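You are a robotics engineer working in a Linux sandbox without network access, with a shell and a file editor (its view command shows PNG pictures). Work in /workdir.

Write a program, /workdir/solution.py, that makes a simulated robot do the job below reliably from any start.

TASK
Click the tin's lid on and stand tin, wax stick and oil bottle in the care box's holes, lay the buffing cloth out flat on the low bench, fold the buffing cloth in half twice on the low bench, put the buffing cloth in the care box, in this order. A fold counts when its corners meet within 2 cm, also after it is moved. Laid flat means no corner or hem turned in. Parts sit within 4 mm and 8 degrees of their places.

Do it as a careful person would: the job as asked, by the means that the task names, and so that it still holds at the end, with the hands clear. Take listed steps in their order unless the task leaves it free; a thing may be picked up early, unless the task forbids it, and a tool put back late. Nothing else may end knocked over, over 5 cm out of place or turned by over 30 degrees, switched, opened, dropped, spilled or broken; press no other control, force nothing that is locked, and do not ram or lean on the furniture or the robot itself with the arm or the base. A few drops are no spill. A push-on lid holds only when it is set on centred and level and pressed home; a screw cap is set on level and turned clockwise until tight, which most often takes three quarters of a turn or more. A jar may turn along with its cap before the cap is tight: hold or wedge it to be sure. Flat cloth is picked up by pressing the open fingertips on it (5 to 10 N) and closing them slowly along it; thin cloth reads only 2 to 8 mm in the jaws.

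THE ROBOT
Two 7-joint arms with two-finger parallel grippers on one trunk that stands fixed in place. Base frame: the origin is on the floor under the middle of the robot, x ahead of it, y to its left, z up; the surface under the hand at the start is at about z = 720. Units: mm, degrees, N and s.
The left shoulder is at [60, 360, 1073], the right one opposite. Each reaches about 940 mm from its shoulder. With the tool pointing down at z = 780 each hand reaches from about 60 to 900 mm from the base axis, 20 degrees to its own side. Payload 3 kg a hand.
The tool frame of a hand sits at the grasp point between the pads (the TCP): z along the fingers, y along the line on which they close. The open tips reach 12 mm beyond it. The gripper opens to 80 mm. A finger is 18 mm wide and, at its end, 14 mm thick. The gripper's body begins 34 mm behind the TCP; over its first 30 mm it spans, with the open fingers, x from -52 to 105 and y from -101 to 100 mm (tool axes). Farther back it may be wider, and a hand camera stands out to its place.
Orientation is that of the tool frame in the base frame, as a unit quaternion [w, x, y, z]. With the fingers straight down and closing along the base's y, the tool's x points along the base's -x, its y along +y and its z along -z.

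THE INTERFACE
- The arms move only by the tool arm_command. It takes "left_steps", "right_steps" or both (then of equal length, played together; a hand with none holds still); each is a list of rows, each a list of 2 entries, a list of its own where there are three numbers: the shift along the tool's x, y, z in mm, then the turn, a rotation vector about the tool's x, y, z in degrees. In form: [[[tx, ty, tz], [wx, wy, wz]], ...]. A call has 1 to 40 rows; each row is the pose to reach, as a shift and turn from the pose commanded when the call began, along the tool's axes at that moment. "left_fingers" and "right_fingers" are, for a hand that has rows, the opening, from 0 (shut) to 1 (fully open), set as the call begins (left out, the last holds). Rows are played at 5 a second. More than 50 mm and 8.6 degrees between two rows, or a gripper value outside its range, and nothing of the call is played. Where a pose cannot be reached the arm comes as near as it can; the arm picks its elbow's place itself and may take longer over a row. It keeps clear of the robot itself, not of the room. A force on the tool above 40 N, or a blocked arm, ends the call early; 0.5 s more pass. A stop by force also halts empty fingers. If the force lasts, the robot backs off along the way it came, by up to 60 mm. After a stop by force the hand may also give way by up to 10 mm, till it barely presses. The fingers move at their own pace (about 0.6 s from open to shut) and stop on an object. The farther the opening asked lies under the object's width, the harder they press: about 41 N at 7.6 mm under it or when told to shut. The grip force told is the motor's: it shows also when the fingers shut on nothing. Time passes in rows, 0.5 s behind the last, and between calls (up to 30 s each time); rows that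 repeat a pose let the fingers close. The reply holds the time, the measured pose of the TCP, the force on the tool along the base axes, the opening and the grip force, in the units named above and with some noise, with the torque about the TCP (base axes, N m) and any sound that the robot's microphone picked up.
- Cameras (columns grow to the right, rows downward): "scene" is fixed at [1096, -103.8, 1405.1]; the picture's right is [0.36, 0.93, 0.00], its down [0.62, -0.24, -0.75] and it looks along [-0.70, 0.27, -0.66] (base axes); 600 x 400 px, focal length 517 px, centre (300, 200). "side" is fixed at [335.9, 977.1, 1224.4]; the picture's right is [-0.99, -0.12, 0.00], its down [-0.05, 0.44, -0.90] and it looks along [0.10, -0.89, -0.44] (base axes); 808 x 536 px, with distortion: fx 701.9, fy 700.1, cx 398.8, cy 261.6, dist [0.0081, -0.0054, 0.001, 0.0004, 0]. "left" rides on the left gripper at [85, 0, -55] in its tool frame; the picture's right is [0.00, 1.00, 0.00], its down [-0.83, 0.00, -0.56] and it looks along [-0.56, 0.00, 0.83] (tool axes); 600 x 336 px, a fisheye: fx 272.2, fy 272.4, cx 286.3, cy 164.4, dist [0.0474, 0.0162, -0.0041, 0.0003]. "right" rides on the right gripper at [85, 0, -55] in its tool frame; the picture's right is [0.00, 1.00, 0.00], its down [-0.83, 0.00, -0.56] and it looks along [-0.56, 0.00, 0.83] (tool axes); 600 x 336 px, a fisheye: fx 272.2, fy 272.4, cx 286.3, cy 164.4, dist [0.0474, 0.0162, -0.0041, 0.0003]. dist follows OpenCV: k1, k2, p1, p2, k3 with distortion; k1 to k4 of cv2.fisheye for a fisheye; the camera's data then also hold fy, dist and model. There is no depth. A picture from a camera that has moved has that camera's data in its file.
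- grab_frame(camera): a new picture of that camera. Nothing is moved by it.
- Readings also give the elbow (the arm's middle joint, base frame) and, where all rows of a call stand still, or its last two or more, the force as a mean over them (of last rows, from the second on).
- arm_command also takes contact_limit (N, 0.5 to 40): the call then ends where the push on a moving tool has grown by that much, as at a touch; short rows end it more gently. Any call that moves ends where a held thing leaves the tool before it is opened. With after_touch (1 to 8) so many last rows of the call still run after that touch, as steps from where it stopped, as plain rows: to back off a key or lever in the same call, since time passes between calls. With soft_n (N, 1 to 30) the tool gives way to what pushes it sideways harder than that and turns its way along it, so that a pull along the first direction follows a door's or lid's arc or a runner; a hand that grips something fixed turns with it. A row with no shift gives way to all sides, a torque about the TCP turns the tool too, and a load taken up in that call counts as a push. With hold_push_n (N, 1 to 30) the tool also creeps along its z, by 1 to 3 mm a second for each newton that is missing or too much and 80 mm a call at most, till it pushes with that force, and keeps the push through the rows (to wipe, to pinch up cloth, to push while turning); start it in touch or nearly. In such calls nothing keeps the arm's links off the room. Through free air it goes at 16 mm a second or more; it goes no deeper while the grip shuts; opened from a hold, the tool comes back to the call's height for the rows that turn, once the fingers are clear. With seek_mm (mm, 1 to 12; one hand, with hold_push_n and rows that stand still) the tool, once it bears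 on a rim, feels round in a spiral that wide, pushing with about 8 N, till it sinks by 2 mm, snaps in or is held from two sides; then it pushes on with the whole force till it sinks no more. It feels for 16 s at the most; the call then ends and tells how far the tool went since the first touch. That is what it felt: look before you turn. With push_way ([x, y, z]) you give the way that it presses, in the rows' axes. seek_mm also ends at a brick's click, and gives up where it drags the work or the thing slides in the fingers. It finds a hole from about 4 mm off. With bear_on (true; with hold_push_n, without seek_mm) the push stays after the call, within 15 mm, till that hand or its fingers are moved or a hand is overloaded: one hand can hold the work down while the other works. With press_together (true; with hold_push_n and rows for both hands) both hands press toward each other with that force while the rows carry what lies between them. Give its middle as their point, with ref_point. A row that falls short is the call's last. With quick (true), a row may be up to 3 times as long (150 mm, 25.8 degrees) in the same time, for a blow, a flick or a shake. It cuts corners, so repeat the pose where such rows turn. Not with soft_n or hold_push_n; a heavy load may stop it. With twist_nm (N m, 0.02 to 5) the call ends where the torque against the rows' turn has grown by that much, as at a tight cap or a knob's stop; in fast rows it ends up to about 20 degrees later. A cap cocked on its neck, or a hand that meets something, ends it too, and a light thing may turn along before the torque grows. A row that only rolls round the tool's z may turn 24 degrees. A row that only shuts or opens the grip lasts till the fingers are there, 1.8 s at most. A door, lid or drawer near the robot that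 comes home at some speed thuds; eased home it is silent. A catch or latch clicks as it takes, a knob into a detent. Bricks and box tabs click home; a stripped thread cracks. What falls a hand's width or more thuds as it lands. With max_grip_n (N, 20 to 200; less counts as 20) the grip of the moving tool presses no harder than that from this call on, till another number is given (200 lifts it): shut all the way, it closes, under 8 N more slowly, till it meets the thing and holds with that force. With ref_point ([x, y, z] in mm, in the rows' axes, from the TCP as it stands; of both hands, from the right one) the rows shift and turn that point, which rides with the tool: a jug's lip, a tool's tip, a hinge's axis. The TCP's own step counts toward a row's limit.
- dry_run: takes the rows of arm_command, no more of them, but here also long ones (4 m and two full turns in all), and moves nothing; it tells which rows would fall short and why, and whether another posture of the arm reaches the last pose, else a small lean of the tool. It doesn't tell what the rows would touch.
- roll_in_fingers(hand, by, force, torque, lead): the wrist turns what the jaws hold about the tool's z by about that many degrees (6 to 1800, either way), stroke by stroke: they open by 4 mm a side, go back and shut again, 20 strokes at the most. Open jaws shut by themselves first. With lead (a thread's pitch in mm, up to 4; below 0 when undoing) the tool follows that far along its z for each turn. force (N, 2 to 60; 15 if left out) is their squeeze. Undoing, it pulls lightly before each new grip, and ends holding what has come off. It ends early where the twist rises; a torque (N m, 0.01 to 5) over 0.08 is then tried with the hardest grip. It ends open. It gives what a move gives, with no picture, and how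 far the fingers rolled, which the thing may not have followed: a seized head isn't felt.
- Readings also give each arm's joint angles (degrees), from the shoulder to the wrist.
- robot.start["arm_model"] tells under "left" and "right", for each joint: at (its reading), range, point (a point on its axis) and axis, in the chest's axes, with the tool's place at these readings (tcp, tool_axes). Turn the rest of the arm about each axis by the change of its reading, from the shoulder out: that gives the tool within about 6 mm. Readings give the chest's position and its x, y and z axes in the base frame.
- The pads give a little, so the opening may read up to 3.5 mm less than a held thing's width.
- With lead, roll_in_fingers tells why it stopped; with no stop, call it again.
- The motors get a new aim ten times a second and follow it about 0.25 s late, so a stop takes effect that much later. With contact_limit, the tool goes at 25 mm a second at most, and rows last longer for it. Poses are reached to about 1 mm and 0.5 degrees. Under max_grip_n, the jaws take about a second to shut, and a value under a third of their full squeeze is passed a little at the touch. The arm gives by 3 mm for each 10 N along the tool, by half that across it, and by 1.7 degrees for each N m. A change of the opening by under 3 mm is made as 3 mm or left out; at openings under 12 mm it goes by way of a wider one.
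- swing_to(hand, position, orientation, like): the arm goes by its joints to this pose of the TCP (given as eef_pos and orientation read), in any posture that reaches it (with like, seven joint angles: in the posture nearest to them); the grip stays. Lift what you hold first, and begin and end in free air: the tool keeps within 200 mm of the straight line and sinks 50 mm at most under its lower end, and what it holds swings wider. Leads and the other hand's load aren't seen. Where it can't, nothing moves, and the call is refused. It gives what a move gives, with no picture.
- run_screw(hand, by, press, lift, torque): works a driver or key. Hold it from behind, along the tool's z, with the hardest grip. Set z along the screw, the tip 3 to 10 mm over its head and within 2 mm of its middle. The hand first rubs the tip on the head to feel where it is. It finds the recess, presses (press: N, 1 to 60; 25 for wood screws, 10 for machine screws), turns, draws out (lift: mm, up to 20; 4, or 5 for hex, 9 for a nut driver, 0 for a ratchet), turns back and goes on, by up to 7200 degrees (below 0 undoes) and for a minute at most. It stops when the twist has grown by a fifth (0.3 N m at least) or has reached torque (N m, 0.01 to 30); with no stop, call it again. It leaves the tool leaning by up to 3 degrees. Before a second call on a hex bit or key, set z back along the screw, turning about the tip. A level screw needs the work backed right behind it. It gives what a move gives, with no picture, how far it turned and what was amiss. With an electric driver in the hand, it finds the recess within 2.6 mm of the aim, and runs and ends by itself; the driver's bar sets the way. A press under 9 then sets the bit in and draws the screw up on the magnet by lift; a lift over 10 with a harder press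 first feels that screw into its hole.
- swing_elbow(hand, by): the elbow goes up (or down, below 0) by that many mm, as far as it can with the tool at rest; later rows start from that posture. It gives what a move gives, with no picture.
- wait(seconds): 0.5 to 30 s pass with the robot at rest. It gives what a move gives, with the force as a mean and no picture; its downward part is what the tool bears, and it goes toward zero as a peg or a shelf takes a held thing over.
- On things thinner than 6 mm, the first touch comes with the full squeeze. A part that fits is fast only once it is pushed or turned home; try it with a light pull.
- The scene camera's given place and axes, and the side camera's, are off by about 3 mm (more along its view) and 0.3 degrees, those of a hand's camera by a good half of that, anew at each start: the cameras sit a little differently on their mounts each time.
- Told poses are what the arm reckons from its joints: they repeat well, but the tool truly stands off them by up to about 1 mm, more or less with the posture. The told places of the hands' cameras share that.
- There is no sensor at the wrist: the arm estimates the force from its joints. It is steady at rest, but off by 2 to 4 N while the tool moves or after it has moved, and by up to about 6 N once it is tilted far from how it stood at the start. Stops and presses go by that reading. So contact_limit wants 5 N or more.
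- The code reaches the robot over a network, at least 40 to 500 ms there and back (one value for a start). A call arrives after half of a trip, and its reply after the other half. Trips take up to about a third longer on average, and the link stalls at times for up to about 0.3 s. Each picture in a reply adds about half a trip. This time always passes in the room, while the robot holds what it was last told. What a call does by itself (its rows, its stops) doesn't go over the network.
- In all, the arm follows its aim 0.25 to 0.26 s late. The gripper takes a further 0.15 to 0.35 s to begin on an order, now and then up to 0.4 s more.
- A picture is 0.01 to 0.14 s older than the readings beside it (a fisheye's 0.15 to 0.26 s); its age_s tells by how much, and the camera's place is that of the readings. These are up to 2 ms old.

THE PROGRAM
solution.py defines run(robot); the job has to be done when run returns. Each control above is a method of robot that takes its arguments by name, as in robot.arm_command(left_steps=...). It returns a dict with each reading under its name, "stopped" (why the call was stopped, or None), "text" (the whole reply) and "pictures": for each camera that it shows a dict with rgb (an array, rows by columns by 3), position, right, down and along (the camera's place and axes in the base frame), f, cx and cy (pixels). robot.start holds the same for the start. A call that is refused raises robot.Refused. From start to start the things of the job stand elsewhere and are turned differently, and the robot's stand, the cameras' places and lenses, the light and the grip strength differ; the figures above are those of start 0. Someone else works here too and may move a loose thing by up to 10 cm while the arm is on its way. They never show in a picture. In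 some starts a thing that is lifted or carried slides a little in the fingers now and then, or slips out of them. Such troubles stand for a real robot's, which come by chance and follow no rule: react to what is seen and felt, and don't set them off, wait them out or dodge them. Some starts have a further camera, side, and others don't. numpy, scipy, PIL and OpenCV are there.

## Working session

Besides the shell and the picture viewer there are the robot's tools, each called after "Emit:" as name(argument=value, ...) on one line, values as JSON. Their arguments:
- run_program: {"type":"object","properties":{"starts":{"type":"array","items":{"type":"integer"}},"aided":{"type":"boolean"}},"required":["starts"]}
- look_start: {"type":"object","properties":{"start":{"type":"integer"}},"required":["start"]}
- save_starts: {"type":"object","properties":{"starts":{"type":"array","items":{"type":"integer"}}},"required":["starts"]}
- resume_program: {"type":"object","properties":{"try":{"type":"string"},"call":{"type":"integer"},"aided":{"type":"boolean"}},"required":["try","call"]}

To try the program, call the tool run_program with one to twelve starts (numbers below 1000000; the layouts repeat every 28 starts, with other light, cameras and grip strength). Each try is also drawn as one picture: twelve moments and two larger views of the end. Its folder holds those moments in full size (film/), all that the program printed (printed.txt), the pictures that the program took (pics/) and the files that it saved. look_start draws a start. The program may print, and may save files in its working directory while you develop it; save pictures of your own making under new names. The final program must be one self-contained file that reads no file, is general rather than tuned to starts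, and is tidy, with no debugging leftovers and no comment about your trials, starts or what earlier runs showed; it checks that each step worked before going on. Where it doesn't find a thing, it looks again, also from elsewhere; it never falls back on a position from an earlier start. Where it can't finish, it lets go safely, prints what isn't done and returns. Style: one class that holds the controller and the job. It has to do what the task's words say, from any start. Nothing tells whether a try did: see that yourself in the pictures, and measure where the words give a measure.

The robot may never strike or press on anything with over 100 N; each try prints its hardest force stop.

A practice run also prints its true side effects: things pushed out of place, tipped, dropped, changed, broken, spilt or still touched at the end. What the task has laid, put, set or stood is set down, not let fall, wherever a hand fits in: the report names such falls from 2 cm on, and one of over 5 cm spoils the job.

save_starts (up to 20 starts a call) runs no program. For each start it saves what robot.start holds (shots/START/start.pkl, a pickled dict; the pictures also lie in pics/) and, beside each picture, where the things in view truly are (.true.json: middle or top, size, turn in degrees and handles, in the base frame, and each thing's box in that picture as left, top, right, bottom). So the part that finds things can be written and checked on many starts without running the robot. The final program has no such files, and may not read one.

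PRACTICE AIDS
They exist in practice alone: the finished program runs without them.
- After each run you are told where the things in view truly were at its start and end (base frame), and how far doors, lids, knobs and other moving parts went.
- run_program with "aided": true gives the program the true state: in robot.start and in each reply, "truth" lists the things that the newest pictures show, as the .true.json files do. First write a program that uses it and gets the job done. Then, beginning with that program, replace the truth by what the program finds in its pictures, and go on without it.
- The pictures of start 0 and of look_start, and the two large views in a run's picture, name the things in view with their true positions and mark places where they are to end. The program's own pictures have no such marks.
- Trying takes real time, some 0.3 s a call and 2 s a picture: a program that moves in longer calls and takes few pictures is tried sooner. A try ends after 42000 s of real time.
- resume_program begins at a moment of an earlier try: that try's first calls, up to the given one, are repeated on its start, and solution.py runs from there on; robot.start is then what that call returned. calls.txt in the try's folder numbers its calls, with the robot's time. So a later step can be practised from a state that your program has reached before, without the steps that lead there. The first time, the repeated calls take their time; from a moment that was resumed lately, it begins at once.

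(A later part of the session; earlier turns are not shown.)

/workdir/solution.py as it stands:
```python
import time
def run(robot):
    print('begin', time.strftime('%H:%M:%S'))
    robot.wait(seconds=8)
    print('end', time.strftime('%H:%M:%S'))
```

```bash
cd /workdir; ls; wc -l src/*; cat dev/build.sh; cat dev/c7.py
```

```text
__pycache__
dev
pics
runs
shots
solution.py
src
src_bak_014
src_bak_015
src_bak_020
src_bak_021
src_bak_022
src_bak_039
src_bak_054
start0
    72 src/a_head.py
     4 src/b_colours.py
    56 src/c_geom.py
    54 src/c_geom2.py
   249 src/d_see.py
   121 src/e_sheet.py
   181 src/f_ctl.py
   347 src/g_rigid.py
   658 src/h_cloth.py
    52 src/i_job.py
    55 src/z_dev.py
  1849 total
#!/bin/bash
# usage: build.sh main.py   (dev build)
cd /workdir; cat src/[a-y]_*.py src/z_dev.py "$@" > solution.py; python -m py_compile solution.py


def run(robot):
    import os, re
    m = re.search(r'start(\d+)', os.getcwd()); v = int(m.group(1)) if m else 0
    DEV.k = STARTS.index(v) if v in STARTS else v
    def enough():
        if time.time() - DEV.t > LIMIT: raise TimeoutError('time')
    DEV.enough = enough
    job = CareBoxJob(robot)
    try:
        job.persist(job.take_stock)
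        job.persist(job.close_tin)
        for name in HOLES: job.persist(job.stow, name)
        log('  == rigid done')
    except Exception as e:
        log('FATAL', traceback.format_exc()[-500:])
        job.load = None; job.attempt(job.recover)
    try:
        for _ in range(9):
            job.pack_cloth(); log('  == boxed')
            if time.time() - DEV.t > LIMIT - 1500: break
            job.park('right')
    except TimeoutError:
        log('FATAL time')
    except Exception as e:
        log('FATAL', traceback.format_exc()[-600:])
    job.free_hands()
STARTS = [280, 282, 283, 284, 285, 286, 288, 289, 291, 297, 299, 304]
LIMIT = 6000
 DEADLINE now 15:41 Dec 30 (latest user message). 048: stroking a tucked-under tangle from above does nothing
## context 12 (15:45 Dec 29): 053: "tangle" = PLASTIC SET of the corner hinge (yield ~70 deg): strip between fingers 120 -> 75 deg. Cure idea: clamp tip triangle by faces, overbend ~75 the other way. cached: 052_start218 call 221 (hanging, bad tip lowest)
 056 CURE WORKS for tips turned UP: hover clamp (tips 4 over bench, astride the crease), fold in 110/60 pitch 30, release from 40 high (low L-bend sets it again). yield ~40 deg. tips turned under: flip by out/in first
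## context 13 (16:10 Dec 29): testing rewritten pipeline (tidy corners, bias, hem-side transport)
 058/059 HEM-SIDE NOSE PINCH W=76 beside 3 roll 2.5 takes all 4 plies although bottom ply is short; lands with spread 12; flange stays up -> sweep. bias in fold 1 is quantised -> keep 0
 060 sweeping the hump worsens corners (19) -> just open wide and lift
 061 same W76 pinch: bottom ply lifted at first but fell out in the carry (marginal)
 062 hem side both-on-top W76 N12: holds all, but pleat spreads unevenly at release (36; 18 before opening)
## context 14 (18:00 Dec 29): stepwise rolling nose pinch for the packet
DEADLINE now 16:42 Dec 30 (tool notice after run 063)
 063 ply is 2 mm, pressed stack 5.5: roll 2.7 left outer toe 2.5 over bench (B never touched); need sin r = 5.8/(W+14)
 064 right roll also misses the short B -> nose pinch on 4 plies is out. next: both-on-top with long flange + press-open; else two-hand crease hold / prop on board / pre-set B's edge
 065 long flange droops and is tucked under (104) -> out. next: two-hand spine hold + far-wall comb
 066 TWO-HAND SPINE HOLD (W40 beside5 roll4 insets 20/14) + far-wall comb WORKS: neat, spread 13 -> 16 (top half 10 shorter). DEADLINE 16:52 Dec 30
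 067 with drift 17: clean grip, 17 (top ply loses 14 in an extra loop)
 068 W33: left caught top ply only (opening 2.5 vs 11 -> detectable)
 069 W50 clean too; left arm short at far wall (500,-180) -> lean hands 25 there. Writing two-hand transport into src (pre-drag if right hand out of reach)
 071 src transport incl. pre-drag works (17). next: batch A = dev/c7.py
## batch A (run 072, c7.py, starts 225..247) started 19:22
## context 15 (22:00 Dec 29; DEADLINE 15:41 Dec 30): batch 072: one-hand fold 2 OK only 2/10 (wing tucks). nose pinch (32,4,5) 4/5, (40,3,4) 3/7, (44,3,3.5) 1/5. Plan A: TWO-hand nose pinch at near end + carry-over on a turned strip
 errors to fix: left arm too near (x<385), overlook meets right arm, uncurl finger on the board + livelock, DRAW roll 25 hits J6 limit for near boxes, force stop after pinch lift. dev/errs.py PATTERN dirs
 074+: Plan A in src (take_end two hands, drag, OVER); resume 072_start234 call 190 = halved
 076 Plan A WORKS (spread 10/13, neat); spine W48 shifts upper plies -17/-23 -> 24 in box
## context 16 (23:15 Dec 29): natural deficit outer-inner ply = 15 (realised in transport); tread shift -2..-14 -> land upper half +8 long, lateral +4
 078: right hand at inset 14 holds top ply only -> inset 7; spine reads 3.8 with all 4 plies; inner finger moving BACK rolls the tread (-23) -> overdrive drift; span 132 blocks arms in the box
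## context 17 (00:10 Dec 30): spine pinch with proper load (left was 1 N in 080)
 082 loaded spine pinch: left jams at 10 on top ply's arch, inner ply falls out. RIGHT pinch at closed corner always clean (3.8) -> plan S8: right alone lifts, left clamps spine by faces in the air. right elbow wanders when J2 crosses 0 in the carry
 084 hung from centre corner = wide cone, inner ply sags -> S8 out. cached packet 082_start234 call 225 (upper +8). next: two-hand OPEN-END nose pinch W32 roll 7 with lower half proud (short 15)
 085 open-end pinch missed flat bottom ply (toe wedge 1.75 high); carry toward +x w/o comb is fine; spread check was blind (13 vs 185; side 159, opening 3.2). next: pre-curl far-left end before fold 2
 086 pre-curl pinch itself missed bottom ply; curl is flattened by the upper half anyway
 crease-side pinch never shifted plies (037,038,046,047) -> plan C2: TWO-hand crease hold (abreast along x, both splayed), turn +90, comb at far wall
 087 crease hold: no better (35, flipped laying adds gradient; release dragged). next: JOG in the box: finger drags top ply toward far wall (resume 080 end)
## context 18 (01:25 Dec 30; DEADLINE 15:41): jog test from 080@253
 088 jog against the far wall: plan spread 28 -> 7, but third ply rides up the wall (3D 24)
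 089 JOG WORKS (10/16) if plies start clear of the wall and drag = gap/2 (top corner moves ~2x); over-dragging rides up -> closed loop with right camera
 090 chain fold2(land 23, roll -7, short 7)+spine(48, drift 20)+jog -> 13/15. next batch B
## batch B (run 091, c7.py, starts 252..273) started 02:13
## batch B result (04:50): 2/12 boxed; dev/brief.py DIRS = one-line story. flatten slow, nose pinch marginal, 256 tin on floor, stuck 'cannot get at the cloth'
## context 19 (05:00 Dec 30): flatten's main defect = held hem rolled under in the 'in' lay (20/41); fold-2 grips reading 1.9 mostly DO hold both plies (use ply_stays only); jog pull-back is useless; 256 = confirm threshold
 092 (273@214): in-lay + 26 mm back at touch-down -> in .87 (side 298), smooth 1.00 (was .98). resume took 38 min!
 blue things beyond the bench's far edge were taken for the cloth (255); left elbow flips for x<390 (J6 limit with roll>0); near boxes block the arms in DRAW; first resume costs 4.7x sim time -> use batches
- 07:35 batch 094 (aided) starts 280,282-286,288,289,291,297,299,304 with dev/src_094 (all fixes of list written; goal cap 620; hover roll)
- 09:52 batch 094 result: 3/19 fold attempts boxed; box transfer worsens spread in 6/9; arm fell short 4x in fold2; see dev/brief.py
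```

```bash
cd /workdir; cat src/a_head.py src/f_ctl.py src/i_job.py src/z_dev.py
```

```text
"""Packs a wood care box: lid on the tin; tin, wax stick and oil bottle into their holes;
the buffing cloth laid flat, folded twice and put in. Units: mm, degrees, N; base frame."""
from functools import lru_cache
from types import SimpleNamespace

import cv2
import numpy as np
from scipy.optimize import minimize
from scipy.spatial.transform import Rotation

UP = np.array([0.0, 0.0, 1.0])
SHOULDER = {'left': np.array([60.0, 360.0]), 'right': np.array([60.0, -360.0])}
PARKING = {'left': np.array([500.0, 360.0, 1100.0]), 'right': np.array([400.0, -600.0, 1100.0])}
CAMERA_AT = np.array([85.0, 0.0, -55.0])
CAMERA_ALONG = np.array([-0.5616, 0.0, 0.8275])

# Heights of the bench, the board and the parts of the box.
BENCH, BOARD, FLOOR, INSERT, RIM = 720.0, 737.0, 743.0, 761.0, 777.0

# In the box's own frame: x of the far wall, and x, y and half the width of each hole.
WALL = 112.0
HOLES = {'tin': (-65.5, 116.0, 27.8), 'stick': (9.8, 116.0, 11.3), 'bottle': (72.0, 116.0, 19.4)}

# Outlines from the middle of the foot to the middle of the top: radius, height and colour up to there.
PROFILES = {
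    'lid': [(27.5, 0, 'green'), (27.5, 11, 'green'), (0, 12, 'green')],
    'bottle': [(18, 0, 'glass'), (18, 18, 'glass'), (18, 53, 'grey'), (18, 65, 'glass'), (15, 72, 'glass'),
               (9.5, 77, 'glass'), (9.5, 92, 'cap'), (0, 92, 'cap')],
    'open tin': [(26, 0, 'mirror'), (26, 3, 'grey'), (26, 22, 'green'), (26, 34, 'grey'), (24, 34, 'grey'),
                 (0, 34, 'polish')],
    'tin': [(26, 0, 'mirror'), (26, 3, 'grey'), (26, 22, 'green'), (26, 26, 'grey'), (27.5, 26, 'green'),
            (27.5, 37, 'green'), (0, 38, 'green')],
    'stick': [(10, 0, 'wax'), (10, 23, 'wax'), (10, 50, 'grey'), (10, 57, 'wax'), (7.5, 62, 'wax'), (0, 62, 'wax')],
}
TELLTALES = {'lid': ('green',), 'bottle': ('glass',), 'open tin': ('polish', 'green'), 'tin': ('green',),
             'stick': ('wax',)}

# How high over a thing's foot the grasp point goes.
GRIP_HEIGHT = {'lid': 15, 'bottle': 65, 'open tin': 26, 'tin': 41, 'stick': 54}

# Side of the square cloth, how far inside a hem the middle of a pinching finger goes, and how much a pinch gathers.
CLOTH, INSET, PLEAT = 350.0, 14.0, 40.0

# A corner of the cloth is sharp if it ends no farther than this from where its hems meet.
SHARP = 5.5

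# The edge of a ply is a step in the logarithm of the brightness of at least so much.
EDGE = 0.055

# The way down for the cloth that hangs doubled: height over its end, and distance to it.
DOUBLED = [(162, 300), (138, 200), (113, 122), (85, 66), (57, 30), (28, 8), (0, 0)]

# The way of one end of the halved cloth down onto the other: height, distance to go, and the hands' roll.
OVER = [(160, 182, -9), (152, 145, -7), (72, 62, -7)]

# How far apart the hands hold the spine of the twice folded cloth; its way up from the bench (advance, height, roll
# and the wrists' lean apart), and its way into the box (x and z there, and roll).
SPAN = 140.0
LIFT = [(45, 35, 5, 0), (70, 110, 10, 2), (95, 200, 12, 5), (110, 280, 15, 5)]
DRAW = [(138, 1010, 15), (138, 882, 15), (100, 862, 15), (50, 834, 12), (10, 803, 8), (-30, 778, 3), (-53, 760, 0), (-60, 751, 0)]

# How far from the ends of an edge of the folded cloth the hands take it.
MARGIN = {'left': 20.0, 'right': 8.0}

# What the jaws read at the least on a spine of four plies.
FOUR_PLIES = 3.1

# The way down for the open cloth, level at first so that its hem trails from the first touch.
SWEEP = [(291, 290), (250, 190), (200, 115), (150, 62), (100, 28), (50, 8), (0, 0)]

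# After so many seconds the cloth is not begun anew.
PATIENCE = 4200


class CareBoxJob:
    """The controller of both arms, and the job."""

    def __init__(self, robot):
        self.robot = robot
        self.reading = robot.start
        self.aim = {hand: self.pose(hand) for hand in SHOULDER}
        self.white = {hand: bench_tint(robot.start['pictures'][hand]) for hand in SHOULDER}
        self.camera_error = {hand: np.zeros(2) for hand in SHOULDER}
        self.box = None
        self.bench = None
        self.things = {}
        self.load = None
        self.sounds = ''
        self.lid_on = False

    # ---------------------------------------------------------------- arms and cameras

    @staticmethod
    def attempt(step, /, *arguments, **options):
        """Does a step if it can; tells whether it could."""
        try:
            step(*arguments, **options)
        except RuntimeError as error:
            log('ERROR (attempt)', step.__name__, error)  #D
            return False
        return True

    def pose(self, hand):
        w, x, y, z = self.reading[hand + '_orientation']
        return np.array(self.reading[hand + '_eef_pos'], float), Rotation.from_quat([x, y, z, w]).as_matrix()

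    def opening(self, hand):
        return self.reading[hand + '_opening']

    def rows(self, hand, path):
        position, axes = self.aim[hand]
        return [[((p - position) @ axes).tolist(), Rotation.from_matrix(axes.T @ a).as_rotvec(degrees=True).tolist()]
                for p, a in path]

    def play(self, paths, fingers=None, **options):
        """Plays a list of poses for each hand; tells whether a touch ended it. Any other stop is an error."""
        feeling = 'contact_limit' in options or 'hold_push_n' in options
        for first in range(0, len(next(iter(paths.values()))), 40):
            call = {hand + '_steps': self.rows(hand, path[first:first + 40]) for hand, path in paths.items()}
            call.update({hand + '_fingers': width / 80 for hand, width in (fingers or {}).items()})
            self.reading = self.robot.arm_command(**call, **options)
            self.sounds += str(self.reading.get('heard') or '')
            stopped, short = self.reading['stopped'], any('out of reach' in key for key in self.reading)
            dev_call(self, paths, first, options)  #D
            for hand, path in paths.items():
                (position, axes), (goal, goal_axes) = self.pose(hand), path[first:first + 40][-1]
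                if stopped or feeling or np.linalg.norm(position - goal) > 2:
                    self.aim[hand] = position, axes
                else:
                    self.aim[hand] = goal, goal_axes
            if stopped and 'left the tool' in stopped:
                self.load = None
            elif stopped and feeling:
                return True
            if stopped or short:
                raise RuntimeError(stopped or 'an arm fell short')
        return False

    def move(self, *legs, step=45, pace=8, rest=0, fingers=None, **options):
        """Goes straight through the legs, each of which gives a pose for one hand or both."""
        paths = {hand: [self.aim[hand]] for leg in legs for hand in leg}
        for leg in legs:
            ends = {hand: leg.get(hand, path[-1]) for hand, path in paths.items()}
            count = max(rows_needed(hand, paths[hand][-1], end, step, pace) for hand, end in ends.items())
            for hand, end in ends.items():
                paths[hand] += between(hand, paths[hand][-1], end, count)
        return self.play({hand: path[1:] + path[-1:] * rest for hand, path in paths.items()}, fingers, **options)

    def stay(self, hands, rows, width=None, **options):
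        fingers = None if width is None else {hand: width for hand in hands}
        return self.play({hand: [self.aim[hand]] * rows for hand in hands}, fingers, **options)

    def settle(self, hand, pose, **options):
        """Moves to a pose in free air and takes out what the arm misses it by."""
        self.move({hand: pose}, rest=2, **options)
        if np.linalg.norm(self.pose(hand)[0] - pose[0]) > 0.4:
            self.aim[hand] = self.pose(hand)
            self.move({hand: pose}, rest=1)

    def swing(self, hand, pose):
        """Goes through free air to a pose, and arrives with the elbow up."""
        reach = azimuth(pose[0][:2] - SHOULDER[hand])
        roll = twist(hand, *pose)[1] - 180 - reach
        sign = 1 if hand == 'right' else -1
        x, y, z, w = Rotation.from_matrix(pose[1]).as_quat().tolist()
        try:
            self.reading = self.robot.swing_to(hand=hand, position=pose[0].tolist(), orientation=[w, x, y, z],
                                               like=[float(sign * reach), 20, 0, 110, 0, 60, float(-sign * roll)])
        except self.robot.Refused as refusal:
            raise RuntimeError(str(refusal)) from refusal
        dev_call(self, {hand: [pose]}, 0, {'swing': 1})  #D
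        self.aim[hand] = self.pose(hand)
        if self.reading['stopped']:
            raise RuntimeError(self.reading['stopped'])

    def can_follow(self, hand, poses):
        if not all(at_ease(hand, pose) for pose in poses):
            return False
        path = [self.aim[hand]]
        for pose in poses:
            path += between(hand, path[-1], pose, min(rows_needed(hand, path[-1], pose, 200, 40), 39 // len(poses)))
        reply = self.robot.dry_run(**{hand + '_steps': self.rows(hand, path[1:])})
        dev_dry(self, hand, poses, reply)  #D
        return not any('fall short' in key for key in reply)

    def picture(self, hand):
        reply = self.robot.grab_frame(camera=hand)
        picture = dict(reply['pictures'][hand])
        across, down = self.camera_error[hand]
        picture['position'] = picture['position'] + across * picture['right'] + down * picture['down']
        dev_picture(self, hand, picture, reply)  #D
        load = self.load if self.load and self.load.hand == hand else None
        return prepare(picture, self.white[hand], self.pose(hand), self.opening(hand), load)

    @staticmethod
    def viewpoint(target, distance, side=180, slant=0):
        """The pose from which a hand's camera looks at a point from above, or by a slant from its own side."""
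        axes = tool(side, 34 - slant)
        return target - axes @ (distance * CAMERA_ALONG + CAMERA_AT), axes

    def look(self, hand, pose):
        """A picture from a pose, or from as near to it as the arm comes."""
        try:
            self.move({hand: pose}, rest=2, fingers=None if self.load else {hand: 80})
        except RuntimeError:
            if self.reading['stopped']:
                raise
        return self.picture(hand)

    def overlook(self, target, distance, side=90, hand='left'):
        """A picture of a point from as nearly above as the arm allows."""
        poses = [self.viewpoint(target, distance, side, slant) for slant in range(0, 60, 5)]
        picture = self.look(hand, next((pose for pose in poses if extension(hand, pose) < 680), poses[-1]))
        if abs(self.reading[hand + '_joint angles'][2]) < 45 or self.aim[hand][0][2] < 940 or self.load:
            self.raise_elbows([hand])
        else:
            self.attempt(self.swing, hand, self.aim[hand])
        return picture

    def rise(self, hand, z):
        position, axes = self.aim[hand]
        if position[2] < z - 1:
            away = position[:2] - SHOULDER[hand]
            clear = SHOULDER[hand] + unit(away) * np.clip(np.linalg.norm(away), 400, 720)
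            self.move({hand: (at(position, min(z, max(position[2], 830))), axes)}, {hand: (at(clear, z), axes)})

    def park(self, hand):
        if np.linalg.norm(self.aim[hand][0] - PARKING[hand]) > 10:
            if not self.attempt(self.rise, hand, 950) and self.aim[hand][0][2] < 880:
                self.attempt(self.move, {hand: raised(self.aim[hand], 890 - self.aim[hand][0][2])})
            if not self.attempt(self.swing, hand, (PARKING[hand], tool(180))):
                self.move({hand: (PARKING[hand], tool(180))})

    def unwind(self, hand):
        """Brings an arm whose elbow has wandered back into a plain posture."""
        joints = self.reading[hand + '_joint angles']
        if max(abs(joints[2]), abs(joints[4])) > 25:
            self.rise(hand, 950)
            position, axes = self.aim[hand]
            away = SHOULDER[hand] + 540 * unit(position[:2] - SHOULDER[hand])
            self.swing(hand, (at(away, 1000), tool(150 if hand == 'left' else 260)))

    def raise_elbows(self, hands=tuple(SHOULDER)):
        """Lifts an elbow that has wandered sideways, with the tool at rest."""
        for hand in hands:
            joints = self.reading[hand + '_joint angles']
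            if abs(joints[1]) > 12 and abs(joints[2]) > 30:
                try:
                    self.reading = self.robot.swing_elbow(hand=hand, by=200)
                except self.robot.Refused:
                    continue
                dev_call(self, {hand: [self.aim[hand]]}, 0, {'elbow': 1})  #D
                self.aim[hand] = self.pose(hand)

    # ---------------------------------------------------------------- the job

    def take_stock(self):
        """Looks where the box stands, and if that is news, where the things are."""
        names = [name for name in (['tin'] if self.lid_on else ['lid', 'open tin']) + ['stick', 'bottle']
                 if not (self.load and self.load.name == name)]
        if self.find_box():
            self.survey([name for name in names if not (name in self.things and self.in_hole(name, self.things[name]))])
        for name in names:
            if name not in self.things:
                self.attempt(self.find, name)

    def recover(self):
        """After a step with the small things has failed: sets down what is still held, and frees the hands."""
        self.stay(SHOULDER, 3)
        if self.load and self.opening(self.load.hand) < 8:
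            self.load = None
        for hand in SHOULDER:
            if not (self.load and self.load.hand == hand) and self.opening(hand) < 70:
                self.attempt(self.stay, [hand], 3, self.opening(hand) + 10)
            self.move({hand: raised(self.aim[hand], max(900 - self.aim[hand][0][2], 0))})
        if self.load and (self.load.hand == 'right' or self.load.name == 'lid'):
            self.put_aside()
        self.take_stock()
        if self.load:
            self.put_aside()

    def persist(self, step, *arguments, tries=5):
        for _ in range(tries - 1):
            try:
                return step(*arguments)
            except RuntimeError as error:
                log('ERROR', error)  #D
                self.attempt(self.recover)
        return step(*arguments)

    def do(self):
        """Does the steps in their order, and tells what is left undone."""
        steps = [('finding the care box', self.persist, self.take_stock),
                 ('clicking the lid on the tin', self.persist, self.close_tin),
                 *((f'standing the {name} in its hole', self.persist, self.stow, name) for name in HOLES),
                 ('laying the cloth flat, folding it twice and putting it in the box', self.pack_cloth)]
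        for k, (_, step, *arguments) in enumerate(steps):
            try:
                step(*arguments)
            except RuntimeError as error:
                print(f'Stopped, because {error}. Not done:', '; '.join(name for name, *_ in steps[k:]))
                if self.load:
                    self.attempt(self.put_aside)
                break
        self.free_hands()


import pickle, time, traceback
DEV = SimpleNamespace(n=0, back=26, snap=lambda *a: 0, truth=None, t=time.time(), pinches=[(32, 4, 5)] * 3, short=9, aside=3, inset=20, land=23, roll=-7, meet=13, release=lambda job, way: job.let_go(list(SHOULDER), 36), spine=(48, 5, 3.5, (0, 7, 14, 20), 9), right=8, spread=18, enough=lambda: 0, vary=lambda: 0)
TRUE = {'open tin': 'polish tin', 'tin': 'polish tin', 'lid': 'polish lid', 'stick': 'wax stick', 'bottle': 'oil bottle', 'cloth': 'buffing cloth', 'box': 'care box'}
def log(*a):
    with open('log.txt', 'a') as f: print(*a, file=f)
def true(name):
    for t in DEV.truth or []:
        if t['name'] == TRUE[name] and 'centre' in t: return t
def dev_call(job, paths, first, options):
    DEV.n += 1; r = job.reading; DEV.truth = r.get('truth')
    known = ('eef_pos', 'orientation', 'force', 'torque', 'opening', 'angles', 'elbow', 'chest', 'clock', 'text', 'pictures', 'truth', 'stopped', 'joints allow', 'stops so far')
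    extra = {k: v for k, v in r.items() if not any(w in k for w in known)}
    for h, p in paths.items():
        pm, rm = job.pose(h); g = p[first:first + 40][-1]
        log(f'  #{DEV.n} {h[0]} t={r["clock"]} rt={time.time()-DEV.t:.0f} n={len(p)} {",".join(k[:6] for k in options)} at {pm.round()} err {(pm-g[0]).round(1)} {angle_between(rm, g[1]):.1f} F {np.round(r[h+"_contact_force"])} op {r[h+"_opening"]} J {np.round(r[h+"_joint angles"]).astype(int).tolist()} {r["stopped"] or ""} {extra or ""}')
def dev_dry(job, hand, poses, reply):
    DEV.n += 1
    bad = [v for k, v in reply.items() if 'fall short' in k]
    if bad: log(f'  #{DEV.n} dry {hand} {poses[-1][0].round()} side {twist(hand, *poses[-1])[1]:.0f} FAIL', str(bad)[:140])
def dev_picture(job, hand, picture, reply):
    DEV.n += 1; DEV.truth = reply.get('truth')
    import inspect
    note = [f.function for f in inspect.stack()[2:5] if f.function not in ('look', '<listcomp>')][0]
    log(f'  #{DEV.n} picture {hand} {note}', ' '.join(f"{k[0]}{np.array(true(k)['centre']).astype(int).tolist()}/{true(k)['tilt']}" for k in ('tin', 'lid', 'stick', 'bottle') if true(k)) if not getattr(DEV, 'cloth', 0) else '')
    if getattr(DEV, 'cloth', 0) and true('cloth'): t = true('cloth'); log('     cloth', np.array(t['own_corners']).astype(int).tolist(), 'top', t['top_z'], 'open', t['lies_open'])
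    pickle.dump({'pic': picture, 'truth': DEV.truth, 'white': job.white[hand], 'load': job.load and dict(vars(job.load)), 'last': {k: v for k, v in job.reading.items() if k not in ('pictures', 'text', 'arm_model')}}, open(f'p{DEV.n:03d}_{note}.pkl', 'wb'))
def dev_thing(job, name, pose, note):
    t = true(name)
    if pose is None: return log('   ', note, name, 'None')
    log('   ', note, name, pose.middle.round(1), 'tilt %.0f az %.0f match %.2f' % (tilt(pose), azimuth(pose.axes[:, 2 if tilt(pose) > 1 else 0]), pose.match), t and f"err {(pose.middle - t['centre']).round(1)} true tilt {t['tilt']}")
def dev_cloth():
    t = true('cloth')
    if not t: return ''
    K = np.array(t['own_corners'], float)
    return 'TRUE open %.2f top %.0f sides %s diag %s z %s' % (t['lies_open'], t['top_z'], sides(K).round().astype(int).tolist(), np.linalg.norm(K[:2] - K[2:], axis=1).round().astype(int).tolist(), (K[:, 2] - 720).astype(int).tolist())
def dev_rel():
    t = true('cloth')
    if not t: return 'unseen'
    K = np.array(t['own_corners'], float); o = np.argsort(K[:, 2], kind='stable')
    return 'TRUE spread %.0f / %.0f' % tuple(max(np.linalg.norm((a - b)[:n]) for a in K for b in K) for n in (2, 3)) + ' %s top %d' % ((K - (*K[0, :2], 720)).round().astype(int).tolist(), t['top_z'])
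def dev_tip(tip):
    t = true('cloth')
    if not t: return ''
    K = np.array(t['own_corners'], float); d = K - tip
    return 'true %s z %s' % (d[np.argmin(np.linalg.norm(d, axis=1))].round().astype(int).tolist(), np.sort(d[:, 2]).astype(int).tolist())
def dev_abs():
    t = true('cloth')
    return np.array(t['own_corners']).astype(int).tolist() if t else ''
def dev_corner(tip):
    t = true('cloth')
    if not t: return ''
    K = np.array(t['own_corners'], float); k = np.argmin(np.linalg.norm(K - tip.point, axis=1))
    return 'TRUE K%d short %.0f z %.0f' % (k, (tip.point - K[k]) @ tip.out, K[k, 2] - 720)
```

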